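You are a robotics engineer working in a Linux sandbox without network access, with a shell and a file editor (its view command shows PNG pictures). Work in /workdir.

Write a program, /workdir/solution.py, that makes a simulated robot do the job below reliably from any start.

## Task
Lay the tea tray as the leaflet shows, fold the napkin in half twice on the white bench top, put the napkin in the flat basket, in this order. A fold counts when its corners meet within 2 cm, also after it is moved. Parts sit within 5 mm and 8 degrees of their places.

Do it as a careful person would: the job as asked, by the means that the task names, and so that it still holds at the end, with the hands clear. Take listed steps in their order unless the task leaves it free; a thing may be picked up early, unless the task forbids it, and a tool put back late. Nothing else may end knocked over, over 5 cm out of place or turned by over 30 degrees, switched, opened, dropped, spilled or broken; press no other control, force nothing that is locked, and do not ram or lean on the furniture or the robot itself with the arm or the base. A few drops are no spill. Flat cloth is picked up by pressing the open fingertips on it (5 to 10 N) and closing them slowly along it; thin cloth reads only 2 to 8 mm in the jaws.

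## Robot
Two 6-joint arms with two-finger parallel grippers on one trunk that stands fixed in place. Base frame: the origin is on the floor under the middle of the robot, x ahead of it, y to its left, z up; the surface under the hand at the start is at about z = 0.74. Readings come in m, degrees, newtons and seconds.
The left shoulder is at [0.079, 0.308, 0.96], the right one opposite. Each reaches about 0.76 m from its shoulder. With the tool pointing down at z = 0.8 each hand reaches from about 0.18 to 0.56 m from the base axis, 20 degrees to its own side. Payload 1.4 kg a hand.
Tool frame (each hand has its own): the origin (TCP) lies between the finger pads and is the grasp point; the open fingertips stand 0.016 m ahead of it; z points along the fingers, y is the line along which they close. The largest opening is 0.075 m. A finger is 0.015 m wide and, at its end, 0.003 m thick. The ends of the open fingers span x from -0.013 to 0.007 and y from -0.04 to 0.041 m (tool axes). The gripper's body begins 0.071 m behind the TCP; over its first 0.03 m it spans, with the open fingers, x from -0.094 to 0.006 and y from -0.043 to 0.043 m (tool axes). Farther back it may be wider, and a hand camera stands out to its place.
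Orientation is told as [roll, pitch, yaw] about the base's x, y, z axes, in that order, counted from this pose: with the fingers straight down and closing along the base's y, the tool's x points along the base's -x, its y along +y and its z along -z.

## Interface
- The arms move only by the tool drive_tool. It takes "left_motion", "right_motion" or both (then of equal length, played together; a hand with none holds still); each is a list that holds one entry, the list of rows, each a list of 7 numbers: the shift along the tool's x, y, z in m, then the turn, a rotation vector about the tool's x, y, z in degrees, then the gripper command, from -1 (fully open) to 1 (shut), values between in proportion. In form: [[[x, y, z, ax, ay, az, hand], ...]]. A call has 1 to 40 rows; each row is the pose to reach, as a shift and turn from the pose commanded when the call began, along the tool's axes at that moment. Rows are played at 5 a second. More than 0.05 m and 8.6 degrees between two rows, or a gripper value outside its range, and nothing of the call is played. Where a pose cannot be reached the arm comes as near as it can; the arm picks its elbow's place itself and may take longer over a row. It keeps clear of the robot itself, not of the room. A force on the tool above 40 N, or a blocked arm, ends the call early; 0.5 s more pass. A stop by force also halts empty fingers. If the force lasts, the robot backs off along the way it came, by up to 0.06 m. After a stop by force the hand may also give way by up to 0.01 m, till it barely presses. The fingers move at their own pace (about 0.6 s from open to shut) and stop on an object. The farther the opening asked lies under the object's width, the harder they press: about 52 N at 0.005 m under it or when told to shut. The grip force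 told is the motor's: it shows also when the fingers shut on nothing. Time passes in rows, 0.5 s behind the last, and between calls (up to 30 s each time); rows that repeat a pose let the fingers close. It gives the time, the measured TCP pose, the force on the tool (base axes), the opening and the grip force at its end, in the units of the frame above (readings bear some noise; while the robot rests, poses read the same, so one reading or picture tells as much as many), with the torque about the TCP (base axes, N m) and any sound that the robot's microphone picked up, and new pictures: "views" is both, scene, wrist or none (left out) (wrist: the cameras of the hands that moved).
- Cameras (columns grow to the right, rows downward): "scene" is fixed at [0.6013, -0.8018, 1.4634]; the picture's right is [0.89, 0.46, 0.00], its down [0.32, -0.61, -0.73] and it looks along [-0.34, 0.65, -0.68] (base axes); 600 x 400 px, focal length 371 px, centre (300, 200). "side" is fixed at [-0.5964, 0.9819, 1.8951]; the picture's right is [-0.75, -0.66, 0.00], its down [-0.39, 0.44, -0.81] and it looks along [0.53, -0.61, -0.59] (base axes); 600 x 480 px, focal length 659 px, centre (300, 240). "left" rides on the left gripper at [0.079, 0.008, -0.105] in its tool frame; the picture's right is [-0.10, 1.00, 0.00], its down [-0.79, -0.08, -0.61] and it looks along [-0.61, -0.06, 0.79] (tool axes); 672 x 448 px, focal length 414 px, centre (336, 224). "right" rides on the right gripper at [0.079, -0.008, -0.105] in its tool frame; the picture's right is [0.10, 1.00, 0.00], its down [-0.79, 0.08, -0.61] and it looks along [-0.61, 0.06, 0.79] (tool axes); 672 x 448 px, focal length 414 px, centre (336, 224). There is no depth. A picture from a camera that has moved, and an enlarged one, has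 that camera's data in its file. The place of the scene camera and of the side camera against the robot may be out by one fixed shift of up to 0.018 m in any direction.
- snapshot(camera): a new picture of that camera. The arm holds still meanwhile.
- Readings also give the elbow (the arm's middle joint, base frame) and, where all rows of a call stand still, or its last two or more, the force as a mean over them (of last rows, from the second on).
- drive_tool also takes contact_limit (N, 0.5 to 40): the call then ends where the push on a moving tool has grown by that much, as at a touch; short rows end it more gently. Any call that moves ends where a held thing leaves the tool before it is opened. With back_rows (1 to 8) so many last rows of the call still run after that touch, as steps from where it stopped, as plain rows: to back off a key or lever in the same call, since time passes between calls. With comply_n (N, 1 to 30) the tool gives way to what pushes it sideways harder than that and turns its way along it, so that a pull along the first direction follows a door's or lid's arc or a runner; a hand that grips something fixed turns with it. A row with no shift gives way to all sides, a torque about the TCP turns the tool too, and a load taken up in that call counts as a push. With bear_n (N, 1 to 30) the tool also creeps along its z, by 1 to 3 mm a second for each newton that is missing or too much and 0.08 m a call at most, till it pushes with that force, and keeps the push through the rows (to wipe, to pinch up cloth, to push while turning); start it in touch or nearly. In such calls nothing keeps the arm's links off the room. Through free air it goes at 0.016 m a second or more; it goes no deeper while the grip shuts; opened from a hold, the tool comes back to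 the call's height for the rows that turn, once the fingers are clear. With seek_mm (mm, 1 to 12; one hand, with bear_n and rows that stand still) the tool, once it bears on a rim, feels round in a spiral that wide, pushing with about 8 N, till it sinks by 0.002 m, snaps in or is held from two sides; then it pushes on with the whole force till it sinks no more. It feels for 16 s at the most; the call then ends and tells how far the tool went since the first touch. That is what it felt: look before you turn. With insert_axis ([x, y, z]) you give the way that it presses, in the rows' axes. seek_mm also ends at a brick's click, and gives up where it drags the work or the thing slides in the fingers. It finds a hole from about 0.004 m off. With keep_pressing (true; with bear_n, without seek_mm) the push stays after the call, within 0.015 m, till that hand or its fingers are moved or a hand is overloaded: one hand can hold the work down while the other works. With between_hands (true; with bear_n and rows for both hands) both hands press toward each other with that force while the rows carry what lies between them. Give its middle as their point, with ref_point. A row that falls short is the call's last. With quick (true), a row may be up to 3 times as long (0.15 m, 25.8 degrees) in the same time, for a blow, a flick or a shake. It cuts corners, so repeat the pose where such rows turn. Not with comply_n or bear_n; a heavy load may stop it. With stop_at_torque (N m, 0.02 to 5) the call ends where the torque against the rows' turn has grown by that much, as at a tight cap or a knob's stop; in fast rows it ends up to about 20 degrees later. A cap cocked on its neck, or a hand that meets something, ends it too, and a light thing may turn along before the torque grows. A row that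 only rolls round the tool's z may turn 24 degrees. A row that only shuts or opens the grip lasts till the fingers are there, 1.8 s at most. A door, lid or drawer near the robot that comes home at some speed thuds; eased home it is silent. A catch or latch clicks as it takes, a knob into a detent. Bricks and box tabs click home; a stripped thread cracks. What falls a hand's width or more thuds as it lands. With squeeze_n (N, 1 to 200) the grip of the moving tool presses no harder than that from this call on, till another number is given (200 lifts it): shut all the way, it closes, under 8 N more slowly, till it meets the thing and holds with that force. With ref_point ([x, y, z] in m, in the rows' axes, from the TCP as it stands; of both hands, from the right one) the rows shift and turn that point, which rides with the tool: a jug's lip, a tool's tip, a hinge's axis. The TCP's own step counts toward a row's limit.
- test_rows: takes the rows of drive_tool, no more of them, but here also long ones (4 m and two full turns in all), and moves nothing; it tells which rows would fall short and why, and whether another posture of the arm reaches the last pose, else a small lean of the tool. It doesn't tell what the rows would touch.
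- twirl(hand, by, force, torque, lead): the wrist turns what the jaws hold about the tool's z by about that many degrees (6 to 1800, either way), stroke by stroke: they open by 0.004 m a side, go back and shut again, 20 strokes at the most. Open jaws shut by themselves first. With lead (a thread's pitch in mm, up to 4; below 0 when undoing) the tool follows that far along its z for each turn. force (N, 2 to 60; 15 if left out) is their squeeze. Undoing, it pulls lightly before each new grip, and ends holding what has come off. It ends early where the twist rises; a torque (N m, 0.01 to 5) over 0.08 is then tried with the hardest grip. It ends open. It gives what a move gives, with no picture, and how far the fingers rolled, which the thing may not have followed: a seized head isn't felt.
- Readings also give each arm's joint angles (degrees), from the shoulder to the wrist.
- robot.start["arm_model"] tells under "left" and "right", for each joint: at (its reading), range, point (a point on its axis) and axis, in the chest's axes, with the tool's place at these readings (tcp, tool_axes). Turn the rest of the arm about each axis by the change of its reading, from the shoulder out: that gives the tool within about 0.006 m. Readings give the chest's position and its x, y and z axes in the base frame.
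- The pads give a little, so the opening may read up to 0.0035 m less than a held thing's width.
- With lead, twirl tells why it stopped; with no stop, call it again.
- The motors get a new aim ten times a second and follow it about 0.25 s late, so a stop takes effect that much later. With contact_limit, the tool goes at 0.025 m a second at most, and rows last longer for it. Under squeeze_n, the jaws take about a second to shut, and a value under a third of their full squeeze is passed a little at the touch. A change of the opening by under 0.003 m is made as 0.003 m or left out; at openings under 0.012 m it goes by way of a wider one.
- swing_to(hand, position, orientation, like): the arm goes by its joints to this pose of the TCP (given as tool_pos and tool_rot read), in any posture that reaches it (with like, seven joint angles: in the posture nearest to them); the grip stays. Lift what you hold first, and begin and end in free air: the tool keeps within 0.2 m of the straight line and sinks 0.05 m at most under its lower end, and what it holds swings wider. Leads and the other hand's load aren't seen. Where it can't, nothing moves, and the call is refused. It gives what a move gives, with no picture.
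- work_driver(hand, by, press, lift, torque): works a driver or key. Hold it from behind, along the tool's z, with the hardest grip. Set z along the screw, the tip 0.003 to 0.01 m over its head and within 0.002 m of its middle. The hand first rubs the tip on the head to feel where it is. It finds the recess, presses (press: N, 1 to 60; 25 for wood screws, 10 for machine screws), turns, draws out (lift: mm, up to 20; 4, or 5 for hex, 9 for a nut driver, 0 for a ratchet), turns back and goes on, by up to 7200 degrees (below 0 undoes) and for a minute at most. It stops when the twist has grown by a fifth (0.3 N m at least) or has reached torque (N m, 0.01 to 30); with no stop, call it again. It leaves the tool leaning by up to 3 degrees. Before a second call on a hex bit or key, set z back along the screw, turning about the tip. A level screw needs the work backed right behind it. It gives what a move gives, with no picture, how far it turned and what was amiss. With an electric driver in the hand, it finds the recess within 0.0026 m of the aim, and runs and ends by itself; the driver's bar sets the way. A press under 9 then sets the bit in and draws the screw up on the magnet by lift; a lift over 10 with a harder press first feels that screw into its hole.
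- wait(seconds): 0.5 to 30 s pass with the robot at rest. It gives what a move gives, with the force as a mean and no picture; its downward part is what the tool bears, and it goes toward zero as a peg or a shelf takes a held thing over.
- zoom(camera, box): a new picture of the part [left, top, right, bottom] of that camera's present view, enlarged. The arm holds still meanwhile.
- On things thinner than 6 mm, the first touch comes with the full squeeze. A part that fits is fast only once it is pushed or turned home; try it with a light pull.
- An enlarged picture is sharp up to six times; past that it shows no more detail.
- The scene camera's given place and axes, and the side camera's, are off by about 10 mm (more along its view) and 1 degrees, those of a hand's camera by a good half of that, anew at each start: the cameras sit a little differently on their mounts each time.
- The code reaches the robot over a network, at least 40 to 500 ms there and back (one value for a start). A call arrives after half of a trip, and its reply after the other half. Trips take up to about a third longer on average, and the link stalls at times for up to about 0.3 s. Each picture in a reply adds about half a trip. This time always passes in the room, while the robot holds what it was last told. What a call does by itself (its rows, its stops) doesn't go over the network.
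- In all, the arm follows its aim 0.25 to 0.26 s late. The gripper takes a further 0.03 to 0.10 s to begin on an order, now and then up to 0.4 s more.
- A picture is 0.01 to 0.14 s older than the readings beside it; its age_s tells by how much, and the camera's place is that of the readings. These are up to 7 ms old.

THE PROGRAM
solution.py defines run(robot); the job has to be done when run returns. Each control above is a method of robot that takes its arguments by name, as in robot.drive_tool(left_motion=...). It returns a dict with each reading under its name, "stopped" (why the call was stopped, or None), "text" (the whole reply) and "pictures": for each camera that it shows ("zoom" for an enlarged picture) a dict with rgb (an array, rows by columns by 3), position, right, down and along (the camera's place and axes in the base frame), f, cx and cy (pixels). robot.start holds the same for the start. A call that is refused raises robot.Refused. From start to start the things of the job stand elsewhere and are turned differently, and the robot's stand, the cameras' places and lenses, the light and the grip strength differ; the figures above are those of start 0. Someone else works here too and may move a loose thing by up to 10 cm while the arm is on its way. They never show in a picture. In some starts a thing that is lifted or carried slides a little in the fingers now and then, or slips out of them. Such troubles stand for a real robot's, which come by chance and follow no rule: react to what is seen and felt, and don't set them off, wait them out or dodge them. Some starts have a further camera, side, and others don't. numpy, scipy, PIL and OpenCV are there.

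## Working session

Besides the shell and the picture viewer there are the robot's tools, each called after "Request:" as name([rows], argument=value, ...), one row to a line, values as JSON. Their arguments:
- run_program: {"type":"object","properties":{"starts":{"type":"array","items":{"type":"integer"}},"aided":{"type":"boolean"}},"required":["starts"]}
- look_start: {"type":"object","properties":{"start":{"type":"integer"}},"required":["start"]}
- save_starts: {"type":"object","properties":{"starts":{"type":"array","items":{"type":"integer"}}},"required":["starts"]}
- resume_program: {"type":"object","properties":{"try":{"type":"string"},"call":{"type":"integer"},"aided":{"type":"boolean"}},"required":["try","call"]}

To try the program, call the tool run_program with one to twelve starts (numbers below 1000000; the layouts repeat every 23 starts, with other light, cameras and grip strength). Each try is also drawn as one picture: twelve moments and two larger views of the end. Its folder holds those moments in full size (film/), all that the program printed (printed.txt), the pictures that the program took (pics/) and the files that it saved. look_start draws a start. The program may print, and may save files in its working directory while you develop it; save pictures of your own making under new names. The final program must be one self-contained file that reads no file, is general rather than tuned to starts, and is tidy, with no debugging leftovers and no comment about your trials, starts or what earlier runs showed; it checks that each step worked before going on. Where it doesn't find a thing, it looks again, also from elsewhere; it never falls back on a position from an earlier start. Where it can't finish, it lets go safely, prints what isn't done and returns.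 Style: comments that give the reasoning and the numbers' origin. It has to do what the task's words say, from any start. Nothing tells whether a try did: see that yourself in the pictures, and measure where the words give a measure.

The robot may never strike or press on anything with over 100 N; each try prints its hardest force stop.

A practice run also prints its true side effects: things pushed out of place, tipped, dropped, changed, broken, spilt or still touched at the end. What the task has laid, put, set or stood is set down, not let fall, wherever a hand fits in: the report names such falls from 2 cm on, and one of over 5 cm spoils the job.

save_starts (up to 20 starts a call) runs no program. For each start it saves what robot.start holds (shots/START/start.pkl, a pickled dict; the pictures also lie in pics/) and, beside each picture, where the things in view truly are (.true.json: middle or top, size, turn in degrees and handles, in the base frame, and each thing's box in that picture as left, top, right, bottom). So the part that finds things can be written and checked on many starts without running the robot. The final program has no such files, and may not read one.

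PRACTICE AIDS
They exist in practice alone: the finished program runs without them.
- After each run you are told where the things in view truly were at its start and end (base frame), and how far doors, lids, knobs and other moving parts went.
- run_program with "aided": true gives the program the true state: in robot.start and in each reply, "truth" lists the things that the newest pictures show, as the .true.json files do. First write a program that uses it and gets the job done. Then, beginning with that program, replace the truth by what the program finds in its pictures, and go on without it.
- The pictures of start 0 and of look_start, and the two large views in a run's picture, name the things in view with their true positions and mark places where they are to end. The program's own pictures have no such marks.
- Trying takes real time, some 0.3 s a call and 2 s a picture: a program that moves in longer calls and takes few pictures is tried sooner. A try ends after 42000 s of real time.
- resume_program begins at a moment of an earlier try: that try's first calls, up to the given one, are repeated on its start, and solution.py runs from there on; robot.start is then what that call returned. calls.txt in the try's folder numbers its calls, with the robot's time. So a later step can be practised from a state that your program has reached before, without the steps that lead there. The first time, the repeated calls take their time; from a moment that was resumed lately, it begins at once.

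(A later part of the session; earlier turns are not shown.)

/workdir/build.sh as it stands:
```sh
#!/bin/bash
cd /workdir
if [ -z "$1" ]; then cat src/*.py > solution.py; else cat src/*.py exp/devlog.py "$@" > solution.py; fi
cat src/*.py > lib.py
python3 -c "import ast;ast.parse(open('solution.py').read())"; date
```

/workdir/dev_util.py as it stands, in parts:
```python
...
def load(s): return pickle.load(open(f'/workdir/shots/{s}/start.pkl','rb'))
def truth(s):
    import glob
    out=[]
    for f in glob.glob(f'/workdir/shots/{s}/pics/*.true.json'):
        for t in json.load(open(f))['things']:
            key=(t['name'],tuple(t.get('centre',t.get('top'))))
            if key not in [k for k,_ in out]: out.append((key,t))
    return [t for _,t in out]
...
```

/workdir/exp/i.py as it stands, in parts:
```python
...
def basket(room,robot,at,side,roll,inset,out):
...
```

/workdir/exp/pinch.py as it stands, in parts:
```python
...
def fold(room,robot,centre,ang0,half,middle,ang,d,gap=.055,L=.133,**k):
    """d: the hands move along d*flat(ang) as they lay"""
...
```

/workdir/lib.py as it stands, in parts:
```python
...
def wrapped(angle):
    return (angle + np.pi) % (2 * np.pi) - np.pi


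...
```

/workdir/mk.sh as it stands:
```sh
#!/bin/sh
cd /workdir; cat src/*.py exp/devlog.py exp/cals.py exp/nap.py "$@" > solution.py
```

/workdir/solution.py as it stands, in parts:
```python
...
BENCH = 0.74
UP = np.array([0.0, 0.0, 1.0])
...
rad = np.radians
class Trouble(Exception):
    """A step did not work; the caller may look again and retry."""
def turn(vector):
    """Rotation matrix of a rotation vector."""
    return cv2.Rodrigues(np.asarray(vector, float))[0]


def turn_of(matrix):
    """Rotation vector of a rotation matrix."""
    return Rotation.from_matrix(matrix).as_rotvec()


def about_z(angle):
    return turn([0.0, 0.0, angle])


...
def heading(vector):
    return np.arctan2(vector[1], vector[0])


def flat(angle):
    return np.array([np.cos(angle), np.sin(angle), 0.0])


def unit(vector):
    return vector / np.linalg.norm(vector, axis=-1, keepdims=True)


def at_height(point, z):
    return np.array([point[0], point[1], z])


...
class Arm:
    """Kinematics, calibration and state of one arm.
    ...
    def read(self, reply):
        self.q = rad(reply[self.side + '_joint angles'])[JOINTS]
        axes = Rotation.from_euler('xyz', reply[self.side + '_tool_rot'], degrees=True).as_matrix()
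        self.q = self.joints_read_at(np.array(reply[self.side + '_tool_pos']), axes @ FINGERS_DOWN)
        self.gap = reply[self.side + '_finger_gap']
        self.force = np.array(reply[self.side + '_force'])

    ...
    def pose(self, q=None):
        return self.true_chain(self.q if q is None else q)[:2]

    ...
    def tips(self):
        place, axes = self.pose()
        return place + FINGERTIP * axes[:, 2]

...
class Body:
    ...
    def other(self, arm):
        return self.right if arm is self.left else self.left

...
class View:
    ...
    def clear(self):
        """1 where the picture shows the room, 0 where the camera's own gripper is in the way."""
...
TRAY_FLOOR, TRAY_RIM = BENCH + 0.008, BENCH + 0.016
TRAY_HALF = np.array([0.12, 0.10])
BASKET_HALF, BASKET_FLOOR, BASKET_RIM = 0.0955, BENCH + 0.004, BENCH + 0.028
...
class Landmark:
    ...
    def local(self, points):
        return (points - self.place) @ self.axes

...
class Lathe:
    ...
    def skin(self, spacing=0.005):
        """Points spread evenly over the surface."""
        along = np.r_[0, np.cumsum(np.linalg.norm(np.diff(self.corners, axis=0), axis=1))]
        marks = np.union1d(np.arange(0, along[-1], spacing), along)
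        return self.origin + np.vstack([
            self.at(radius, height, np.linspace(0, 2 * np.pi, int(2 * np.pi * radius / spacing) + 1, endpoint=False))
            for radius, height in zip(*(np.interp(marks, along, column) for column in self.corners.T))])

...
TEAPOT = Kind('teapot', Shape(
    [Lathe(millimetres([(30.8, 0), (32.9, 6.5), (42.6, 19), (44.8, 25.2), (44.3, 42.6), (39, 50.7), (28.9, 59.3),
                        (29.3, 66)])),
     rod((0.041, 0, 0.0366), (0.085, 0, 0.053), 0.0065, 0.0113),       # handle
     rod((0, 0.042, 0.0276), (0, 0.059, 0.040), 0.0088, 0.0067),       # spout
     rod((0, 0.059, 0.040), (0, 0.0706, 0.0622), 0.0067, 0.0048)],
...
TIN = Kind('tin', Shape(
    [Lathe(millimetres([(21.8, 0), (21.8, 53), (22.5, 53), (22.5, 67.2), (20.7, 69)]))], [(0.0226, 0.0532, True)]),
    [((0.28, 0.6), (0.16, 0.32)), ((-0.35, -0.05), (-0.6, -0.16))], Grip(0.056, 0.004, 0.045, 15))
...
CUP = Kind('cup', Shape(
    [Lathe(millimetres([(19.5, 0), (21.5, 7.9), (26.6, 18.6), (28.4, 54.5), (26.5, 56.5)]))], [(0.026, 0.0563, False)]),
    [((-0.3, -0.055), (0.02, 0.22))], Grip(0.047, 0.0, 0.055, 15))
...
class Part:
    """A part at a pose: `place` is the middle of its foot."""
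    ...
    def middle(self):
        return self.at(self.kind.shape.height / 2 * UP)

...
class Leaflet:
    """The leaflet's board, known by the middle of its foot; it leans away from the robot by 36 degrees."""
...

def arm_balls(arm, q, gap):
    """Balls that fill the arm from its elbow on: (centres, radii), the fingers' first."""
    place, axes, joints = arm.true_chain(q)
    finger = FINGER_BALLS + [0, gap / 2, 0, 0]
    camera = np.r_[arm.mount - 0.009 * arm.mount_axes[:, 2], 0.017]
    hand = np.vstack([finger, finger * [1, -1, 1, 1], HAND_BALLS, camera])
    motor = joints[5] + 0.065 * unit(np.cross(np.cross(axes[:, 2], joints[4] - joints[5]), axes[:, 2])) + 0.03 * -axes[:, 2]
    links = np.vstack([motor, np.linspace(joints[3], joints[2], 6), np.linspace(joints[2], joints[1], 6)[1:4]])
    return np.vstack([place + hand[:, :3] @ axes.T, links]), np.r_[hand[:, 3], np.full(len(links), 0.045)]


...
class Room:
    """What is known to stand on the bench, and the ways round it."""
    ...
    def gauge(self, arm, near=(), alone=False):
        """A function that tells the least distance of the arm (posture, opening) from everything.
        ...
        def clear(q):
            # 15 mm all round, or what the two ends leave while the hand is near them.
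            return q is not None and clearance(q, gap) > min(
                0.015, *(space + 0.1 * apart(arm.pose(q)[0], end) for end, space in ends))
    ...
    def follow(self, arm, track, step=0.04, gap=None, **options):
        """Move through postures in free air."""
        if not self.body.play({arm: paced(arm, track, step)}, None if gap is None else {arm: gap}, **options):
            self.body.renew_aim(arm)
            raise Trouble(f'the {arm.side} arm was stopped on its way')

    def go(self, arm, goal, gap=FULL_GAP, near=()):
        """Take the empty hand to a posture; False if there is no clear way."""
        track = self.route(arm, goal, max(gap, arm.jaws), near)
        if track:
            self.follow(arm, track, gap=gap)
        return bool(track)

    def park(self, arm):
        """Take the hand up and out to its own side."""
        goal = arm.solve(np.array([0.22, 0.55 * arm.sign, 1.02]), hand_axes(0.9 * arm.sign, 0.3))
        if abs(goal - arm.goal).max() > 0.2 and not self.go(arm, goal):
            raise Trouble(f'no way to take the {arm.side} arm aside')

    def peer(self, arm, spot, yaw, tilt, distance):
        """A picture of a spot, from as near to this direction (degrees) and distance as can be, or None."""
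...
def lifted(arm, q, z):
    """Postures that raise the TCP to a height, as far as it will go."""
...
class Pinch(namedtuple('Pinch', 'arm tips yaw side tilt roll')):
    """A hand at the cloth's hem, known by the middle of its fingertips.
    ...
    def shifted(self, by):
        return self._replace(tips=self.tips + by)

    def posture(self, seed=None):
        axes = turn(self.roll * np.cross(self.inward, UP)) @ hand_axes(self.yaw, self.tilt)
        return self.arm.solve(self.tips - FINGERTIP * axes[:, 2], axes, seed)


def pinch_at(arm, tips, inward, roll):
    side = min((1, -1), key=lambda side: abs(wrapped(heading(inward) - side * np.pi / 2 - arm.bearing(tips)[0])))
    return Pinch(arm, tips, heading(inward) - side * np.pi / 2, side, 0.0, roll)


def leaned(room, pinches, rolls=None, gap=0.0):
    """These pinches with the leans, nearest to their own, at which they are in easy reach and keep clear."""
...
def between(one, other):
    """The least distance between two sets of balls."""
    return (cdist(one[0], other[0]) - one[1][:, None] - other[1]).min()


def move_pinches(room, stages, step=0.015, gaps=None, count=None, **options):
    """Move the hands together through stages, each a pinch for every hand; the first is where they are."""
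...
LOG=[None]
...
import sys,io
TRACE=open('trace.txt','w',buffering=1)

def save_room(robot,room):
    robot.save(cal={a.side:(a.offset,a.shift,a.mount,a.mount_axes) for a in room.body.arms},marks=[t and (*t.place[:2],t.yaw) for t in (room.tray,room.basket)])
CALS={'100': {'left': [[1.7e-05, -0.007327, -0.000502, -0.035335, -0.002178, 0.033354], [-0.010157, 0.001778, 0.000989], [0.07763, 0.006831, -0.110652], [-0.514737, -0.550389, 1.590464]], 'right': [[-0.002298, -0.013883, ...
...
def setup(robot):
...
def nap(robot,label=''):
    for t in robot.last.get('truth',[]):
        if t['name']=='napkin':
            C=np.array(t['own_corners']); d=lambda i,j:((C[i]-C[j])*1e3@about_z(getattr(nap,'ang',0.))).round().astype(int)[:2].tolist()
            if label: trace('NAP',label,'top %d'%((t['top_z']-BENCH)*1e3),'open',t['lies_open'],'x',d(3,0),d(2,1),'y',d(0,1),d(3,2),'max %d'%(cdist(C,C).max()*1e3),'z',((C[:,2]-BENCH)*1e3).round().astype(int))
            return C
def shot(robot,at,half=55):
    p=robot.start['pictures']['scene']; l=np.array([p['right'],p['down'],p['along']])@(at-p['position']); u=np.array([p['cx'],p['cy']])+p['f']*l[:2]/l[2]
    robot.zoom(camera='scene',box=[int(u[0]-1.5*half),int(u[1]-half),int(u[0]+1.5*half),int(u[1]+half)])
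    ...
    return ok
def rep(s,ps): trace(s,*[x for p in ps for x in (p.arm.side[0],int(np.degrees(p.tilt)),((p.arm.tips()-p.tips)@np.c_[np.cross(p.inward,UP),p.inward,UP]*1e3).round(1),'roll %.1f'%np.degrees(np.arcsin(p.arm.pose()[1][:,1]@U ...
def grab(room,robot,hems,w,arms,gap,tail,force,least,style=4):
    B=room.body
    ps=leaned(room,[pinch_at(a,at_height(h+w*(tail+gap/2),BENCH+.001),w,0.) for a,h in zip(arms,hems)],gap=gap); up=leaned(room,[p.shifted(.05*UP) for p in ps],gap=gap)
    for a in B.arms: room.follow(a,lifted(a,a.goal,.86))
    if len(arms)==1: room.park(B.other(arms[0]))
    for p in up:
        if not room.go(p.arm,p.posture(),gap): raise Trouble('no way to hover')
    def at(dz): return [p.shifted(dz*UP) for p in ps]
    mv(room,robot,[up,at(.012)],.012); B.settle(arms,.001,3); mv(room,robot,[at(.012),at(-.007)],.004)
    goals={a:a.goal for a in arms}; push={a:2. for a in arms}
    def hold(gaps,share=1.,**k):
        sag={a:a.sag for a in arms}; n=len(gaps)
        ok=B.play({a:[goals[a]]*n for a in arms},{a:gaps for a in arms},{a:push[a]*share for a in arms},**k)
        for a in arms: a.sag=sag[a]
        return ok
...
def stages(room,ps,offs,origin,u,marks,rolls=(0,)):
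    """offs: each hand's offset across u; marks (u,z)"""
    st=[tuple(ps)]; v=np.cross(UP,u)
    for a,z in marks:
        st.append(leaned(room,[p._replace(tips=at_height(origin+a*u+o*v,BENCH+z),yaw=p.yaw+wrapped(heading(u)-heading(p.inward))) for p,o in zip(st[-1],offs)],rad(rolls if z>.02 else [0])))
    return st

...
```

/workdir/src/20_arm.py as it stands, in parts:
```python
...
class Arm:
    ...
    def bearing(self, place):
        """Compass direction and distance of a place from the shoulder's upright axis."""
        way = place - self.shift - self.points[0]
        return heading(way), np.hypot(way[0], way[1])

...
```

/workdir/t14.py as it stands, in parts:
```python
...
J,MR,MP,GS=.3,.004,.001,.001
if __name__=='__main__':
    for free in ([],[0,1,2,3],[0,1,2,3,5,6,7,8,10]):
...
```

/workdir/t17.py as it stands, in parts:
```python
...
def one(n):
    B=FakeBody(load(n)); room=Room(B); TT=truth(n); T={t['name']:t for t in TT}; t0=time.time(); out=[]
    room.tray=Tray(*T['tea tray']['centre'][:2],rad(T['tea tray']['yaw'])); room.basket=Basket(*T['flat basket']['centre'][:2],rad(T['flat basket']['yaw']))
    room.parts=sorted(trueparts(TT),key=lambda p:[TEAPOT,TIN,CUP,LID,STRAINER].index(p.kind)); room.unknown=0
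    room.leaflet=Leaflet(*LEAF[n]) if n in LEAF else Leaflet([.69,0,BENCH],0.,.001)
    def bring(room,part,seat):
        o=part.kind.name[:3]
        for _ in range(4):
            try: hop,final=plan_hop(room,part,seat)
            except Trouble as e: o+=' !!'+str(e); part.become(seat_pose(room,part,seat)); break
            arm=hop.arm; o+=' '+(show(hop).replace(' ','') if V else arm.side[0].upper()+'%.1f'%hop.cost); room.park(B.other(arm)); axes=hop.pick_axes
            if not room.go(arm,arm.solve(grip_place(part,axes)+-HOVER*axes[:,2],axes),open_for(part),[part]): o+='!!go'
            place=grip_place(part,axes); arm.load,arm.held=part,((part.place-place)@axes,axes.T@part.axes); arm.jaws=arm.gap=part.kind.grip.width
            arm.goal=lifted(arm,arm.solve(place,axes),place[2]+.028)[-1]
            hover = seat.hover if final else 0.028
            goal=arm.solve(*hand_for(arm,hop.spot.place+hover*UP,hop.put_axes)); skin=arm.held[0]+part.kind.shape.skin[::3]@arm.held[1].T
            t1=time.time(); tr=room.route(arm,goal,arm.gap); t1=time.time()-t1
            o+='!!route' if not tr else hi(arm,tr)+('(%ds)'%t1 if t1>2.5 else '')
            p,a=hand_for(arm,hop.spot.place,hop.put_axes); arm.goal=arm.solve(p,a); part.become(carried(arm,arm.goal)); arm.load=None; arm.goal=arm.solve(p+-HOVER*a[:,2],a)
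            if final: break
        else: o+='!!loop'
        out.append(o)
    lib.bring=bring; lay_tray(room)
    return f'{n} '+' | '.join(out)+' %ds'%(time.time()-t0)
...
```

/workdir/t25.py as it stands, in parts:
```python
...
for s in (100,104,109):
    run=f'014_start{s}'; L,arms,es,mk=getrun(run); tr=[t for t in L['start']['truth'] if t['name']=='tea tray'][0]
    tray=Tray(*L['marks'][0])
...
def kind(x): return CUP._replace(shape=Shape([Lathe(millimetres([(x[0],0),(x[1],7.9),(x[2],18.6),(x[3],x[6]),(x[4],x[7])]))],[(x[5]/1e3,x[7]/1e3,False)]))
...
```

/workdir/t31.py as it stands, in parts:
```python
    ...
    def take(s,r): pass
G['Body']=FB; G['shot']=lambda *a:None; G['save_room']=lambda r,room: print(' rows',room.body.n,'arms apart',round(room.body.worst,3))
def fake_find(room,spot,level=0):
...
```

```bash
cd /workdir && cat > exp/fold.py <<'E'
def rep(s,ps): trace(s,*[x for p in ps for x in (p.arm.side[0],int(round(np.degrees(p.tilt))),((p.arm.tips()-p.tips)@np.c_[np.cross(p.inward,UP),p.inward,UP]*1e3).round(1),'roll %.1f'%np.degrees(np.arcsin(p.arm.pose()[1][:,1]@UP*np.sign(p.arm.pose()[1][:,1]@p.inward))),p.arm.force[2],p.arm.gap)])
def raised(ps,by): return [p.shifted(by*UP) for p in ps]
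def move(room,stages,*a,**k):
    if not move_pinches(room,stages,*a,**k): trace('stopped',LOG[0].last['stopped']); raise Trouble('stopped')
    return stages[-1]
def approach(room,ps,gap):
    B=room.body; up=raised(ps,.05)
    if not all(np.linalg.norm(p.arm.tips()-q.tips)<.1 and abs(p.arm.goal-p.posture()).max()<.4 and abs(p.arm.jaws-gap)<1 for p,q in zip(up,up)):
        for a in B.arms: room.follow(a,lifted(a,a.goal,.86))
    if len(ps)==1: room.park(B.other(ps[0].arm))
    order=sorted(up,key=lambda p:-room.gauge(p.arm)(p.posture(),gap))
    if len(ps)>1 and room.gauge(order[0].arm)(order[0].posture(),gap)<.012: room.park(order[1].arm)
    for p in order:
        if not room.go(p.arm,p.posture(),gap): raise Trouble('no way to hover')
    move(room,[up,raised(ps,.012)],.012); B.settle([p.arm for p in ps],.001,3); move(room,[raised(ps,.012),raised(ps,-.004)],.004)
def bear(room,ps,force,pushes=None):
    """press; the goal's height follows the reading"""
    pushes=pushes or {p.arm:0. for p in ps}
    for k in range(4):
        if k and all(abs(p.arm.force[2]-force)<2 for p in ps): break
        level=[p._replace(tips=at_height(p.tips,p.arm.tips()[2]-.001)) for p in ps]
        more={p.arm:float(np.clip(pushes[p.arm]+force-p.arm.force[2],0,20)) for p in ps}
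        n=4+int(max(abs(more[a]-pushes[a]) for a in more)>6)
        drags={p.arm:p.arm.drag for p in ps}
        for p in level: p.arm.goal=p.posture(p.arm.goal)
        move(room,[level,level],count=n,pushes={a:np.r_[np.linspace(pushes[a],more[a],n-1)[1:],more[a],more[a]] for a in more},squeeze_n=200)
        ps,pushes=level,more
    return [p._replace(tips=at_height(p.tips,p.arm.tips()[2]-.001)) for p in ps],pushes
def ease_off(room,ps,pushes):
    move(room,[ps,ps],count=3,pushes={a:v*np.array([.66,.33,0]) for a,v in pushes.items()},squeeze_n=200)
    room.floor={p.arm:p.arm.tips()[2]-.001 for p in ps}
    return move(room,[ps,raised(ps,.012)],.004)
def pinch_up(room,ps,gap,force=10):
    approach(room,ps,gap); ps,pushes=bear(room,ps,force); rep('press',ps)
    move(room,[ps,ps],count=1,gaps={p.arm:0 for p in ps},pushes=pushes,squeeze_n=30); rep('shut',ps)
    ps=ease_off(room,ps,pushes); trace('up',[p.arm.gap for p in ps]); return ps
def plough(room,ps,gap,force=9,style='step',step=.0022,most=10,share=1.):
    """ps: tips midway between the open fingers"""
    ps=[p._replace(roll=np.arcsin(step/gap)) for p in ps]; approach(room,ps,gap); ps,pushes=bear(room,ps,force); rep('press',ps); start=ps
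    def at(g):
        roll=min(np.arcsin(step/max(g,.008)),rad(most))
        return [p._replace(roll=roll,tips=p.tips+share*(gap-g)/2*p.inward+(g*np.sin(roll)-step)/2*UP) for p in start]
    if style=='step':
        now=gap
        for _ in range(4):
            gs=np.linspace(now,.013,max(2,int((now-.013)/.004)+1))
            if now<.016 or move_pinches(room,[at(g) for g in gs],count=1,gaps={p.arm:np.r_[gs[1:]] for p in ps},pushes=pushes): break
            now=max(p.arm.gap for p in ps); rep('halt',ps); pushes=bear(room,at(now),force)[1]
        rep('13',at(.013)); nap(LOG[0],'ploughed')
        move(room,[at(.013),at(.004)],count=1,gaps={p.arm:0 for p in ps},pushes=pushes,squeeze_n=30)
    else:
        gs=np.r_[np.linspace(gap,.004,4),.004,.004]
        move(room,[at(g) for g in gs],count=1,gaps={p.arm:[gap,0,0,0,0] for p in ps},pushes=pushes,squeeze_n=30)
    ps=at(.004); rep('shut',ps); ps=ease_off(room,ps,pushes); trace('up',[p.arm.gap for p in ps]); return ps

FREE=(0,12,-12,24,-24,34,-34)
def plan(room,marks,half,gap,limit=113):
    """marks: (middle with height, angle, rolls); constant tilts"""
    arms=room.body.arms; G={a:room.gauge(a,alone=True) for a in arms}; memo={}
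    def way(a,tilt):
        if (a,tilt) not in memo:
            found=[]; last=0
            for k,(mid,ang,rolls) in enumerate(marks):
                for roll in sorted(rolls,key=lambda r:abs(r-rolls[0])+abs(r-last)*.5):
                    p=Pinch(a,mid+a.sign*half*flat(ang+np.pi/2),ang-a.sign*np.pi/2,a.sign,rad(tilt),rad(roll)); q=p.posture()
                    if q is not None and q[2]>rad(38) and abs(q[5])<rad(limit) and G[a](q,gap if k==0 else 0.)>.003: found.append((p,arm_balls(a,q,gap if k==0 else .03))); last=roll; break
                else: found=None; break
            memo[a,tilt]=found
        return memo[a,tilt]
    for t in sorted(product((0,8,16,24,32,40),repeat=2),key=lambda t:np.hypot(*t)):
        if half<.08 and sum(t)<40: continue
        l=way(arms[0],t[0]); r=l and way(arms[1],t[1])
        if r and min(between(x[1],y[1]) for x,y in zip(l,r))>.01: return [(x[0],y[0]) for x,y in zip(l,r)]
def floored(room,st): return [[p.shifted((room.floor[p.arm]-BENCH)*UP) for p in ps] for ps in st]
def lay_marks(middle,ang,d,L=.133):
    u=d*flat(ang); end=middle+(L-.076)*u
    return [(at_height(end-a*u,BENCH+z),ang,FREE if z>.03 else (0,)) for a,z in [(L+.034,L+.014),(L+.019,L+.004),(L-.006,L-.006),(L-.041,L-.034),(.025,.045),(.01,.018),(0,.01)]]
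def free_room(room,middle,ang,half,near):
    t=np.linspace(-1,1,25); P=np.vstack([np.c_[t,0*t+s][:,::w] for s in(-1,1) for w in(-1,1)])*half@about_z(ang)[:2,:2].T+middle[:2]; P=np.insert(P,2,BENCH,axis=1)
    gaps=[(abs(m.local(P)[:,:2])-h).max(axis=1).min() for m,h in((room.tray,TRAY_HALF),(room.basket,BASKET_HALF))]
    gaps+=[cdist(P[:,:2],p.at(p.kind.shape.skin[::5])[:,:2]).min() for p in room.parts]
    return min(*gaps,P[:,0].min()-near+.015)
def end_mark(middle,ang,inside=.017):
    a2=ang-np.sign(ang)*np.pi/2; return at_height(middle-(.152-inside)*flat(a2),BENCH+.001),a2,(2,)
def plan_first(room,centre,ang0,half,ds=(1,-1)):
    options=[(np.array([x,y,BENCH]),rad(al)) for al in(45,50,40,-45,-50,-40) for x in np.arange(.38,.47,.015) for y in np.arange(-.18,.181,.02)]
    options=[(abs(m[0]-.425)+.7*abs(m[1]+.07*np.sign(a))+.1*abs(abs(a)-rad(45))+2*max(0,.03-s),m,a) for m,a in options for s in [free_room(room,m,a,np.array([.08,.152]),min(.235,centre[0]-.16))] if s>.008]
    for _,m,a in sorted(options,key=lambda o:o[0])[:40]:
        if not all(plan(room,[end_mark(m,a,i)],.056,.045,110) for i in(.012,.045)): continue
        for d in ds:
            lay=lay_marks(m,a,d); top=at_height(centre,lay[0][0][2])
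            if not plan(room,[lay[-1],lay[0]],half,0.): continue
            st=plan(room,[(at_height(centre,BENCH+.001),ang0,(0,)),(at_height(centre,BENCH+.07),ang0,FREE)]+[(top+t*(lay[0][0]-top),ang0+t*(a-ang0),FREE) for t in(0,.5)]+lay,half,.055)
            if st: trace('FIRST',m,round(np.degrees(a)),d); return st,m,a,d
    raise Trouble('no plan')
def let_go(room,ps,u,level,gap=.04,forward=.02):
    low=[p._replace(tips=at_height(p.tips,room.floor[p.arm]+level)) for p in ps]; move(room,[ps,low],.004)
    wide=[p.shifted((gap/2*np.cos(p.roll))*u+gap/2*abs(np.sin(p.roll))*UP) for p in low] if forward<=.02 else [p.shifted(gap/2*abs(np.sin(p.roll))*UP-gap/2*np.cos(p.roll)*u*.0) for p in low]
    gs=np.linspace(.012,gap,max(2,int(gap/.007))); move(room,[low,wide],count=len(gs),gaps={p.arm:gs for p in ps})
    if forward>.02: nap(LOG[0],'open'); wide=move(room,[wide,[p.shifted(forward*u) for p in wide]],.008)
    return move(room,[wide,raised(wide,.025)],.008)
E
cat > exp/q.py <<'E'
def looks(room):
    for a in room.body.arms: room.body.look(a)
def corners(robot,label,C0=None):
    C=nap(robot,label)
    if C0 is not None: trace('   moved',*((C-C0)@about_z(nap.ang)*1e3).round().astype(int)[:,:2].tolist())
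    return C
def run(robot):
    robot,room,n=setup(robot); B=room.body; X,Y=flat(0),flat(np.pi/2)
    V=dict(d=(1,-1),inset=30,drag=4,style='step',step=2.2,most=10,gap=45,out=6,roll=40,ih=20,ic=16,broll=45,share=1.)
    V.update({'103':{},'111':dict(style='timed',d=(-1,1),drag=6,broll=30),'104':dict(step=3.,most=12,roll=25,d=(-1,1)),'112':dict(most=4,drag=6,broll=55),'18':dict(style='timed',roll=25),'0':dict(gap=50,out=8,step=1.6),
              '109':dict(d=(-1,1)),'21':dict(step=3.,style='timed')}.get(n,{})); trace(V)
    nap.ang=0.
    try:
        robot.tag='f1'; C=nap(robot,'start'); c=C.mean(0)
        st,mid,al,d=plan_first(room,c,heading((C[[3,2]]-C[[0,1]]).mean(0)),.152-V['inset']/1e3,V['d']); u=d*flat(al)
        ps=pinch_up(room,st[0],.055); st=floored(room,st); move(room,[ps]+st[1:5],.014); nap.ang=al; move(room,st[4:],.012)
        ps=let_go(room,st[-1],u,.007); C=corners(robot,'FOLD1'); top,bottom=([0,1],[3,2])[::d]
        robot.tag='c'; v=flat(al+np.pi/2)
        spots=[at_height(C[t]+.03*u-s*.02*v,BENCH+.002) for t,s in zip(top,(1,-1))]
        ps=leaned(room,[p._replace(tips=s) for p,s in zip(ps,spots)]); approach(room,ps,0.); looks(room); ps,pushes=bear(room,ps,V['drag']); rep('press',ps); C=corners(robot,'pressed',C)
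        back=[p.shifted(.025*u) for p in ps]; move(room,[ps,back],.004,pushes=pushes); rep('back',back); C=corners(robot,'back',C); looks(room); ps=back
        for _ in range(2):
            fw=[p.shifted(((C[b]-C[t])@u)*u) for p,t,b in zip(ps,top,bottom)]; ps=move(room,[ps,fw],.004,pushes=pushes); rep('fwd',ps); C=corners(robot,'fwd',C); looks(room)
        ps=ease_off(room,ps,pushes); ps=move(room,[ps,raised(ps,.04)]); C=corners(robot,'CORRECTED',C); looks(room); shot(robot,mid,60)
        robot.tag='f2'; near,far=([0,3],[1,2])[::int(np.sign(al))]; w=unit(at_height(C[far].mean(0)-C[near].mean(0),0)); a2=heading(w); u=np.cross(UP,w); u*=np.sign(u@flat(al))*d
        gap,ih,ic=V['gap']/1e3,V['ih']/1e3,V['ic']/1e3; half=(.149-ih-ic)/2; spot=C[near].mean(0)+(ih+half)*u+(gap/2-V['out']/1e3)*w; L=.266; r=V['roll']
        for H in sorted((np.array([x,y,BENCH]) for x in(.43,.41,.45) for y in np.arange(-.14,.1,.02)),key=lambda H:abs(H[1]+.03)+abs(H[0]-.43)):
            if free_room(room,H-.065*X,0,np.array([.1,.08]),.22)<.02: continue
            path=[(.034,L+.014),(.019,L+.004),(-.006,L-.006),(-.041,L-.034),(-.148,L-.141),(-.11,.09),(-.075,.048),(-.05,.022),(-.039,.011)]
            rolls=[FREE]*4+[(0,-12,12),(-r//2,),(-r,),(-r,),(-r,)]
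            st=plan(room,[(at_height(spot,BENCH+.001),a2,(2,)),(at_height(spot+.04*w,BENCH+.06),a2,FREE),(at_height((spot+H)/2+.02*X,BENCH+.17),a2/2,FREE)]+[(at_height(H+a*X,BENCH+z),0.,k) for (a,z),k in zip(path,rolls)],half,gap)
            if st: break
        else: raise Trouble('no plan 2')
        trace('SECOND',H,[round(np.degrees(p.tilt)) for p in st[0]],'hem hand',['left','right'][int(u@flat(a2+np.pi/2)>0)]); nap.ang=a2
        ps=plough(room,st[0],gap,9,V['style'],V['step']/1e3,V['most'],V['share']); C=corners(robot,'pinched',C); looks(room); st=floored(room,st)
        move(room,[ps]+st[1:4],.014); nap.ang=0.; nap(robot,'hang'); shot(robot,at_height(H,BENCH+.14),75); looks(room)
        move(room,st[3:10],.012); C=corners(robot,'near'); looks(room)
        hem=st[-1][int(u@flat(a2+np.pi/2)>0)]; fix=at_height(C[far].mean(0)-(at_height(hem.tips,0)+.039*X+hem.arm.sign*ih*Y),0); trace('fix',fix*1e3); fix=np.clip(fix,-.03,.03)
        ps=move(room,[st[9]]+[[p.shifted(fix) for p in s] for s in st[10:]],.008); B.settle(B.arms,.002,2); C=corners(robot,'laid',C); looks(room)
        ps=let_go(room,ps,X,.008,.03,.045); C=corners(robot,'FOLD2',C); looks(room)
        for a in B.arms: room.follow(a,lifted(a,a.goal,.84))
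        room.park(B.left); shot(robot,H-.07*X,45); room.peer(B.right,H-.05*X,40,0,.26)
        robot.tag='b'; gap=.065; hem=C.mean(0)-.148*X-hem.arm.sign*.075*Y
        ps=leaned(room,[pinch_at(B.right,at_height(hem+X*(gap/2-.008),BENCH+.001),X,rad(2))],gap=gap); ps=pinch_up(room,ps,gap); C=corners(robot,'pinched',C); B.look(B.right)
        b=room.basket; L=.13; p=ps[0]; best=None; r=V['broll']
        for u in sorted((s*b.axes[:,i] for s in(1,-1) for i in(0,1)),key=lambda v:-v[1]):
            q=pinch_at(B.right,at_height(b.place,BENCH),u,0.); end=at_height(b.place,BENCH)+(L-.074)*u
            way=[q._replace(tips=at_height(end-a*u,room.floor[q.arm]+z+.005),roll=-rad(k*r),tilt=0.) for a,z,k in [(L+.005,L+.055,.3),(L+.005,L+.012,.5),(L-.02,L-.004,.7),(L-.05,L-.035,1),(.012,.03,1),(0,.018,1)]]
            G=room.gauge(B.right)
            for tilt in (0,12,24):
                qs=[x._replace(tilt=rad(tilt)).posture() for x in way]
                if not best and all(x is not None and x[2]>rad(38) and G(x,0.)>.002 for x in qs): best=[[x._replace(tilt=rad(tilt))] for x in way],u
        if not best: raise Trouble('no plan 3')
        st,u=best; q=st[0][0]; trace('THIRD',u,q.side==p.side); nap.ang=heading(u)
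        p=p._replace(side=q.side,roll=p.roll*p.side*q.side)
        move(room,[[p],[p.shifted(.05*UP+.03*X)],[p.shifted((L+.045)*UP+.09*X)],st[0]],.014); nap(robot,'hang'); shot(robot,q.tips-.07*UP,60)
        ps=move(room,st,.012); nap(robot,'laid'); B.look(B.right)
        wide=[ps[0].shifted(.012*UP)]; move(room,[ps,wide],count=4,gaps={B.right:np.linspace(.012,.03,4)}); p=wide[0]; move(room,[wide,[p.shifted(.025*(u+UP))],[p.shifted(.04*u+.07*UP)]],.008); nap(robot,'BASKET')
        room.peer(B.right,room.basket.place,30,0,.3)
    except Trouble as e: print('GAVE UP',robot.tag,e); trace('GAVE UP',e)
    except Exception:
        import traceback; trace(traceback.format_exc()); print('CRASH')
    finally: save_room(robot,room)
E
cat > t44.py <<'E'
# dry run of the napkin experiment with a kinematic stand-in
import sys,os,time; from fake import *
src=open('solution.py').read().replace("open('trace.txt','w',buffering=1)","None")
G={}; exec(src,G); verbose=len(sys.argv)>2
class FB(G['Body']):
    def __init__(s,r): s.left,s.right=s.arms=G['Arm'](r.start,'left'),G['Arm'](r.start,'right'); s.n=0; s.worst=1
    def play(s,tracks,gaps=None,pushes=None,**o):
        n=len(next(iter(tracks.values()))); s.n+=n+3
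        for a,t in tracks.items():
            rows=np.array(a.rows(t,np.broadcast_to((gaps or {}).get(a,a.jaws),n),np.broadcast_to((pushes or {}).get(a,0.),n))[0]); prev=np.zeros(7)
            for r in rows:
                if np.linalg.norm(r[:3]-prev[:3])>.05 or np.linalg.norm(turn_of(turn(rad(r[3:6]))@turn(rad(prev[3:6])).T))>rad(8.6): import traceback; print('BIGROW',[f.name+":"+str(f.lineno) for f in traceback.extract_stack()[1:-1]]); break
                prev=r
        for i in range(n):
            for a,t in tracks.items(): a.q=a.goal=np.array(t[i])
            (c,r),(c2,r2)=(G['arm_balls'](a,a.q,.02) for a in s.arms); v=(cdist(c,c2)-r[:,None]-r2).min(); s.worst=min(s.worst,v)
            if v<0 and i==n-1: import traceback; print("CLASH",round(v,3),[f.name+":"+str(f.lineno) for f in traceback.extract_stack()[1:-1]])
        for a in tracks:
            a.force=np.array([0,0,np.ravel((pushes or {}).get(a,0.))[-1]])
            if gaps and a in gaps: a.jaws=np.ravel(gaps[a])[-1]; a.gap=max(a.jaws,.003)
        return True
    def look(s,arm): return arm.pose()
    def renew_aim(s,arm): pass
    def settle(s,*a,**k): pass
    def take(s,r): pass
S={}
def trace(*a):
    if a[0]=='FIRST': S['first']=a[1],rad(a[2]),a[3]
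    if a[0]=='SECOND': S['H']=a[1]; S['sign']=1 if a[4]=='left' else -1
    if verbose or a[0] in('FIRST','SECOND','THIRD') or 'Traceback' in str(a[0]): print(*a,end=' | ')
G['Body']=FB; G['trace']=trace; G['shot']=lambda *a:None; G['save_room']=lambda r,room: print(' rows',room.body.n,'arms apart',round(room.body.worst,3))
nap0=G['nap']
def fake_nap(robot,label=''):
    C=nap0(robot,'').copy()
    if 'H' in S: C=np.tile(S['H']+[0,.075*S['sign'],0],(4,1))
    elif 'first' in S: m,ang,d=S['first']; C=m-.074*d*flat(ang)+np.outer([1,-1,-1,1],flat(ang+np.pi/2))*.152
    return C
G['nap']=fake_nap
for n in (sys.argv[1].split(',')):
    class R: start=dict(load(int(n)%23),truth=truth(int(n)%23)); Refused=Exception; wait=lambda **k:{}
    S.clear(); G['os'].getcwd=lambda:'start'+n; print(n,end=' '); t0=time.time(); G['run'](R); print('   %.0fs'%(time.time()-t0))
E
./build.sh >/dev/null; ./mk.sh exp/fold.py exp/q.py && timeout 560 python3 t44.py 103,111,104,112,18,0,109,21,100,102,106,107,108,101 2>&1 | cut -c1-260
```

```text
103 FIRST [ 0.425 -0.06   0.74 ] 45 1 | SECOND [ 0.43 -0.02  0.74] [32, 24] hem hand right | GAVE UP f2 the left arm does not reach that far
 rows 432 arms apart 0.015
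   3s
111 FIRST [ 0.425 -0.04   0.74 ] 45 -1 | SECOND [ 0.43 -0.02  0.74] [32, 32] hem hand left | GAVE UP f2 the left arm does not reach that far
 rows 424 arms apart 0.016
   4s
104 FIRST [ 0.425 -0.08   0.74 ] 40 -1 | SECOND [ 0.43 -0.04  0.74] [24, 32] hem hand left | GAVE UP f2 the left arm does not reach that far
 rows 436 arms apart 0.019
   3s
112 GAVE UP f1 no plan
 rows 0 arms apart 1
   6s
18 GAVE UP f1 no plan
 rows 0 arms apart 1
   5s
0 GAVE UP f1 no plan
 rows 0 arms apart 1
   6s
109 GAVE UP f1 no plan
 rows 0 arms apart 1
   8s
21 FIRST [ 0.425 -0.06   0.74 ] 45 -1 | GAVE UP f2 no plan 2
 rows 246 arms apart 0.015
   8s
100 FIRST [ 4.25000000e-01 -8.32667268e-17  7.40000000e-01] 45 -1 | GAVE UP c the hands do not reach the napkin there
 rows 161 arms apart 0.018
   1s
102 FIRST [ 4.25000000e-01 -8.32667268e-17  7.40000000e-01] -45 -1 | GAVE UP c the hands do not reach the napkin there
 rows 160 arms apart 0.019
   1s
106 FIRST [ 0.425 -0.04   0.74 ] -45 -1 | GAVE UP c the hands do not reach the napkin there
 rows 161 arms apart 0.015
   2s
107 FIRST [0.425 0.06  0.74 ] -40 1 | GAVE UP f1 the left arm does not reach that far
 rows 148 arms apart 0.03
   2s
108 FIRST [ 0.425 -0.06   0.74 ] 40 1 | GAVE UP f1 the right arm does not reach that far
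 rows 140 arms apart 0.021
   2s
101 GAVE UP f1 no plan
 rows 0 arms apart 1
   6s
```

```bash
cd /workdir && cat > t45.py <<'E'
import sys,os,time; from fake import *
exec(open('solution.py').read().replace("open('trace.txt','w',buffering=1)","None")); trace=lambda *a:None
def laid_room(n,cal='100'):
    st=load(n); T=truth(n)
    class B: pass
    B.arms=B.left,B.right=Arm(st,'left'),Arm(st,'right'); B.other=lambda a: B.arms[a is B.left]
    for a in B.arms:
        o,sh,m,r=map(np.array,CALS[cal][a.side]); a.offset,a.shift,a.mount,a.mount_axes=o,sh,m,turn(r)
    room=Room(B); room.unknown=0; room.leaflet=Leaflet([.72,0,BENCH],0.,1.); N={t['name']:t for t in T}
    room.tray,room.basket=(K(*N[k]['centre'][:2],rad(N[k]['yaw'])) for K,k in((Tray,'tea tray'),(Basket,'flat basket')))
    for kind,xy in((TEAPOT,(-.045,.035)),(TIN,(.075,.05)),(CUP,(-.075,-.058)),(CUP,(0,-.058)),(CUP,(.075,-.058))):
        room.parts.append(Part(kind,at_height(room.tray.place+room.tray.axes@[*xy,0],TRAY_FLOOR),room.tray.axes))
    return room,np.array(N['napkin']['own_corners'])
if __name__=='__main__':
  for n in map(int,sys.argv[1].split(',')):
    room,C=laid_room(n); c=C.mean(0); print(n,c.round(2))
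    for al in (40,45,50) if c[1]<.02 else (-40,-45,-50):
      print(' al',al,' y',(c[1]+np.arange(.08,-.1,-.02)).round(2))
      for x in (.455,.44,.425,.41,.395):
        s=''
        for y in c[1]+np.arange(.08,-.1,-.02):
            m,a=np.array([x,y,BENCH]),rad(al)
            if free_room(room,m,a,np.array([.08,.152]),min(.235,c[0]-.16))<.005: s+='    #  '; continue
            s+='   '+'.2'[all(plan(room,[end_mark(m,a,i)],.056,.045,112) for i in(.015,.04))]+''.join('.+-'[d*bool(plan(room,[lay_marks(m,a,d)[i] for i in(-1,0)],.122,0.))] for d in(1,-1))+' '
        print('  ',x,s)
E
python3 t45.py 0,18,8
```

```text
0 [ 0.38 -0.15  0.74]
 al 40  y [-0.07 -0.09 -0.11 -0.13 -0.15 -0.17 -0.19 -0.21 -0.23]
   0.455    ..-    2..    2..    2..    2..    2..    2..    ...    ... 
   0.44     #     2..    2..    2..    2..    2..    2..    2..    ... 
   0.425     #     2..    2..    2..    2..    2..    2..    2..    ... 
   0.41     #     2..    2+.    2..    2..    2..    2..    2..    2.. 
   0.395     #     .+-    2+.    2..    2..    2..    2..    2..    2.. 
 al 45  y [-0.07 -0.09 -0.11 -0.13 -0.15 -0.17 -0.19 -0.21 -0.23]
   0.455     #     2..    2..    2..    2..    2..    2..    ...    ... 
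   0.44     #     2..    2..    2..    2..    2..    2..    2..    ... 
   0.425     #     2..    2..    2..    2..    2..    2..    2..    2.. 
   0.41     #     2..    2..    2..    2..    2..    2..    2..    2.. 
   0.395     #     2..    2..    2..    2..    2..    2..    2..    2.. 
 al 50  y [-0.07 -0.09 -0.11 -0.13 -0.15 -0.17 -0.19 -0.21 -0.23]
   0.455    2..    2..    2..    2..    2..    2..    2..    2..    ... 
   0.44    2..    2..    2..    2..    2..    2..    2..    2..    2.. 
   0.425    2..    2..    2..    2..    2..    2..    2..    2..    2.. 
   0.41    2..    2..    2..    2..    2..    2..    2..    2..    2.. 
   0.395    2..    2..    2..    2..    2..    2..    2..    2..    2.. 
18 [ 0.41 -0.16  0.74]
 al 40  y [-0.08 -0.1  -0.12 -0.14 -0.16 -0.18 -0.2  -0.22 -0.24]
   0.455     #      #      #      #     2..     #      #      #      #  
   0.44     #      #      #      #     2..     #      #      #      #  
   0.425     #      #      #      #     2..     #      #      #      #  
   0.41     #      #      #      #     2..     #      #      #      #  
   0.395     #      #      #      #     2..     #      #      #      #  
 al 45  y [-0.08 -0.1  -0.12 -0.14 -0.16 -0.18 -0.2  -0.22 -0.24]
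   0.455     #      #      #     2..    2..    2..     #      #      #  
   0.44     #      #      #     2..    2..    2..     #      #      #  
   0.425     #      #      #      #     2..     #      #      #      #  
   0.41     #      #      #      #     2..     #      #      #      #  
   0.395     #      #      #      #     ...     #      #      #      #  
 al 50  y [-0.08 -0.1  -0.12 -0.14 -0.16 -0.18 -0.2  -0.22 -0.24]
   0.455     #      #      #     2..    2..    2..    2..     #      #  
   0.44     #      #      #     2..    2..    2..    2..     #      #  
   0.425     #      #      #     2..    2..    2..     #      #      #  
   0.41     #      #      #     2..    2..    2..     #      #      #  
   0.395     #      #      #     ...    ...    ...     #      #      #  
8 [0.38 0.   0.74]
 al 40  y [ 0.08  0.06  0.04  0.02  0.   -0.02 -0.04 -0.06 -0.08]
   0.455    ...    ..-    ..-    ..-    ..-    ..-    2.-    2.-    2.. 
   0.44    ..-    ..-    ..-    ..-    ..-    ..-    2.-    2+-    2.. 
   0.425    ..-    ..-    ..-    ..-    ..-    2.-    2+-    2+-    2+- 
   0.41    ..-    ..-    ..-    ..-    .+-    2+-    2+-    2+-    2+- 
   0.395    ..-    ..-    ..-    .+-    .+-    .+-    .+-    .+-    .+- 
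 al 45  y [ 0.08  0.06  0.04  0.02  0.   -0.02 -0.04 -0.06 -0.08]
   0.455    ...    ...    ..-    ..-    2.-    2.-    2..    2..    2.. 
   0.44    ...    ..-    ..-    2.-    2.-    2.-    2..    2..    2.. 
   0.425    ..-    ..-    ..-    2.-    2.-    2.-    2+-    2..    2.. 
   0.41    ..-    ..-    ..-    2.-    2.-    2+-    2+-    2..    2.. 
   0.395    ..-    ..-    ..-    ..-    .+-    2+-    2+-    2..    2.. 
 al 50  y [ 0.08  0.06  0.04  0.02  0.   -0.02 -0.04 -0.06 -0.08]
   0.455    ...    2..    2..    2.-    2..    2..    2..    2..    2.. 
   0.44    ...    2.-    2.-    2.-    2..    2..    2..    2..    2.. 
   0.425    ..-    2.-    2.-    2.-    2.-    2..    2..    2..    2.. 
   0.41    ..-    2.-    2.-    2.-    2.-    2..    2..    2..    2.. 
   0.395    ..-    ..-    ..-    2.-    2+-    2..    2..    2..    2.. 
```

```bash
cd /workdir && python3 - <<'E'
s=open('exp/fold.py').read()
s=s.replace("""    def way(a,tilt):
        if (a,tilt) not in memo:""","""    def way(a,tilt,side):
        if (a,tilt,side) not in memo:""").replace("ang-a.sign*np.pi/2,a.sign,rad(tilt),rad(roll)); q=p.posture()","ang-side*np.pi/2,side,rad(tilt),rad(roll)); q=p.posture()")
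s=s.replace("""            memo[a,tilt]=found
        return memo[a,tilt]
    for t in sorted(product((0,8,16,24,32,40),repeat=2),key=lambda t:np.hypot(*t)):
        if half<.08 and sum(t)<40: continue
        l=way(arms[0],t[0]); r=l and way(arms[1],t[1])
""","""            memo[a,tilt,side]=found
        return memo[a,tilt,side]
    for sides,t in product(((1,-1),(1,1),(-1,-1))[:1 if half<.08 else 3],sorted(product((0,8,16,24,32,40),repeat=2),key=lambda t:np.hypot(*t))):
        if half<.08 and sum(t)<40: continue
        if any(abs(wrapped(ang-s*np.pi/2-a.bearing(mid+a.sign*half*flat(ang+np.pi/2))[0]))>rad(140) for a,s in zip(arms,sides) for mid,ang,_ in marks): continue
        l=way(arms[0],t[0],sides[0]); r=l and way(arms[1],t[1],sides[1])
""")
open('exp/fold.py','w').write(s)
s=open('t45.py').read()
s=s.replace("(40,45,50) if c[1]<.02 else (-40,-45,-50)","(40,50,60,75) if c[1]<.02 else (-40,-50,-60,-75)").replace("(.455,.44,.425,.41,.395)","(.45,.425,.40)").replace("[lay_marks(m,a,d)[i] for i in(-1,0)]","[lay_marks(m,a,d)[i] for i in(-1,0)]+[(at_height(c,BENCH+.001),0.,(0,))]")
open('t45.py','w').write(s)
E
./mk.sh exp/fold.py exp/q.py; time python3 t45.py 0,18,22,5,15
```

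```text
0 [ 0.38 -0.15  0.74]
 al 40  y [-0.07 -0.09 -0.11 -0.13 -0.15 -0.17 -0.19 -0.21 -0.23]
   0.45    .+-    2+-    2+-    2+-    2+-    2+-    2+-    .+-    .+- 
   0.425     #     2+-    2+-    2+-    2+-    2+-    2+-    2+-    .+- 
   0.4     #     2+-    2+-    2+-    2+-    2+-    2+-    2+-    2+- 
 al 50  y [-0.07 -0.09 -0.11 -0.13 -0.15 -0.17 -0.19 -0.21 -0.23]
   0.45    2+-    2+-    2+-    2+-    2+-    2+-    2+-    2+-    .+- 
   0.425    2+-    2+-    2+-    2+-    2+-    2+-    2+-    2+-    2+- 
   0.4    2+-    2+-    2+-    2+-    2+-    2+-    2+-    2+-    2+- 
 al 60  y [-0.07 -0.09 -0.11 -0.13 -0.15 -0.17 -0.19 -0.21 -0.23]
   0.45    2+-    2+-    2+-    2+-    2+-    2+-    2+-    2+-    2+- 
   0.425    2+-    2+-    2+-    2+-    2+-    2+-    2+-    2+-    2+- 
   0.4    2+-    2+-    2+-    2+-    2+-    2+-    2+.    2+.    2+. 
 al 75  y [-0.07 -0.09 -0.11 -0.13 -0.15 -0.17 -0.19 -0.21 -0.23]
   0.45    2+-    2+-    2+-    2+-    2+-    2+-    2+-    2+.    2+. 
   0.425    2+-    2+-    2+-    2+-    2+-    2+.    2+.    2+.    2+. 
   0.4    2+-    2+-    2+-    2+-    2+.    2+.    2+.    2+.    2+. 
18 [ 0.41 -0.16  0.74]
 al 40  y [-0.08 -0.1  -0.12 -0.14 -0.16 -0.18 -0.2  -0.22 -0.24]
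   0.45     #      #      #      #     2+-     #      #      #      #  
   0.425     #      #      #      #     2+-     #      #      #      #  
   0.4     #      #      #      #     2+-     #      #      #      #  
 al 50  y [-0.08 -0.1  -0.12 -0.14 -0.16 -0.18 -0.2  -0.22 -0.24]
   0.45     #      #      #     2+-    2+-    2+-    2+-     #      #  
   0.425     #      #      #     2+-    2+-    2+-     #      #      #  
   0.4     #      #      #     2+-    2+-    2+-     #      #      #  
 al 60  y [-0.08 -0.1  -0.12 -0.14 -0.16 -0.18 -0.2  -0.22 -0.24]
   0.45     #      #      #     2+-    2+-    2+-    2+.    2+.     #  
   0.425     #      #      #     2+-    2+-    2+-    2+-     #      #  
   0.4     #      #      #     2+-    2+-    2+-     #      #      #  
 al 75  y [-0.08 -0.1  -0.12 -0.14 -0.16 -0.18 -0.2  -0.22 -0.24]
   0.45     #     2+-    2+-    2+-    2+.    2+.    2+.    2..    2.. 
   0.425     #     2+-    2+-    2+-    2+-    2+.    2+.    2..    2.. 
   0.4     #      #     2+-    2+-    2+.    2+.    2+.    2+.     #  
22 [ 0.41 -0.11  0.74]
 al 40  y [-0.03 -0.05 -0.07 -0.09 -0.11 -0.13 -0.15 -0.17 -0.19]
   0.45     #      #      #     2+-    2+-    2+-    2+-    2+-    2+- 
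   0.425     #      #      #     2+-    2+-    2+-    2+-    2+-    2+- 
   0.4     #      #      #     .+-    2+-    2+-    2+-    2+-     #  
 al 50  y [-0.03 -0.05 -0.07 -0.09 -0.11 -0.13 -0.15 -0.17 -0.19]
   0.45     #      #      #     2+-    2+-    2+-    2+-    2+-    2+- 
   0.425     #      #      #     2+-    2+-    2+-    2+-    2+-    2+- 
   0.4     #      #      #     2+-    2+-    2+-    2+-    2+-    2+- 
 al 60  y [-0.03 -0.05 -0.07 -0.09 -0.11 -0.13 -0.15 -0.17 -0.19]
   0.45     #      #     2+-    2+-    2+-    2+-    2+-    2+-    2+- 
   0.425     #      #     2+-    2+-    2+-    2+-    2+-    2+-    2+- 
   0.4     #      #     2+-    2+-    2+-    2+-    2+-    2+-    2+. 
 al 75  y [-0.03 -0.05 -0.07 -0.09 -0.11 -0.13 -0.15 -0.17 -0.19]
   0.45     #     2+-    2+-    2+-    2+-    2+-    2+-    2+-    2+- 
   0.425     #     2+-    2+-    2+-    2+-    2+-    2+-    2+.    2+. 
   0.4     #     2+-    2+-    2+-    2+-    2+-    2+.    2+.    2+. 
5 [ 0.42 -0.05  0.74]
 al 40  y [ 0.03  0.01 -0.01 -0.03 -0.05 -0.07 -0.09 -0.11 -0.13]
   0.45     #      #      #      #     2.-    2+-    2+-    2+-    2+- 
   0.425     #      #      #      #     2+-    2+-    2+-     #      #  
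   0.4     #      #      #      #     .+-    2+-    2+-     #      #  
 al 50  y [ 0.03  0.01 -0.01 -0.03 -0.05 -0.07 -0.09 -0.11 -0.13]
   0.45     #      #      #     2.-    2.-    2.-    2.-    2+-    2+- 
   0.425     #      #      #     2.-    2+-    2+-    2+-    2+-     #  
   0.4     #      #      #     2+-    2+-    2+-    2+-    2+-     #  
 al 60  y [ 0.03  0.01 -0.01 -0.03 -0.05 -0.07 -0.09 -0.11 -0.13]
   0.45     #      #      #     2.-    2.-    2.-    2.-    2.-    2.- 
   0.425     #      #      #     2.-    2.-    2.-    2+-    2+-    2+- 
   0.4     #      #      #     2+-    2+-    2+-    2+-    2+-    2+- 
 al 75  y [ 0.03  0.01 -0.01 -0.03 -0.05 -0.07 -0.09 -0.11 -0.13]
   0.45     #     2..    2..    2..    2.-    2.-    2.-    2.-    2.- 
   0.425     #     2..    2.-    2.-    2.-    2.-    2.-    2+-    2+- 
   0.4     #     2.-    2.-    2.-    2+-    2+-    2+-    2+-    2+- 
15 [0.48 0.05 0.74]
 al -40  y [ 0.13  0.11  0.09  0.07  0.05  0.03  0.01 -0.01 -0.03]
   0.45     #     2+-    2+-    2.-     #      #      #      #      #  
   0.425     #      #     2+-    2+-     #      #      #      #      #  
   0.4     #      #      #     2+-     #      #      #      #      #  
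 al -50  y [ 0.13  0.11  0.09  0.07  0.05  0.03  0.01 -0.01 -0.03]
   0.45    2+-    2+-    2.-    2.-    2.-     #      #      #      #  
   0.425     #     2+-    2+-    2+-    2.-     #      #      #      #  
   0.4     #      #     2+-    2+-    2+-     #      #      #      #  
 al -60  y [ 0.13  0.11  0.09  0.07  0.05  0.03  0.01 -0.01 -0.03]
   0.45    2+-    2.-    2.-    2.-    2.-    2.-     #      #      #  
   0.425    2+-    2+-    2+-    2+-    2.-    2.-     #      #      #  
   0.4    2+-    2+-    2+-    2+-    2+-    2+-     #      #      #  
 al -75  y [ 0.13  0.11  0.09  0.07  0.05  0.03  0.01 -0.01 -0.03]
   0.45    2+-    2.-    2.-    2.-    2.-    2.-    2..     #      #  
   0.425    2+-    2+-    2+-    2+-    2.-    2.-    2.-     #      #  
   0.4    2+-    2+-    2+-    2+-    2+-    2.-    2.-    2.-     #  
real	1m21.734s
user	1m20.863s
sys	0m0.107s
```

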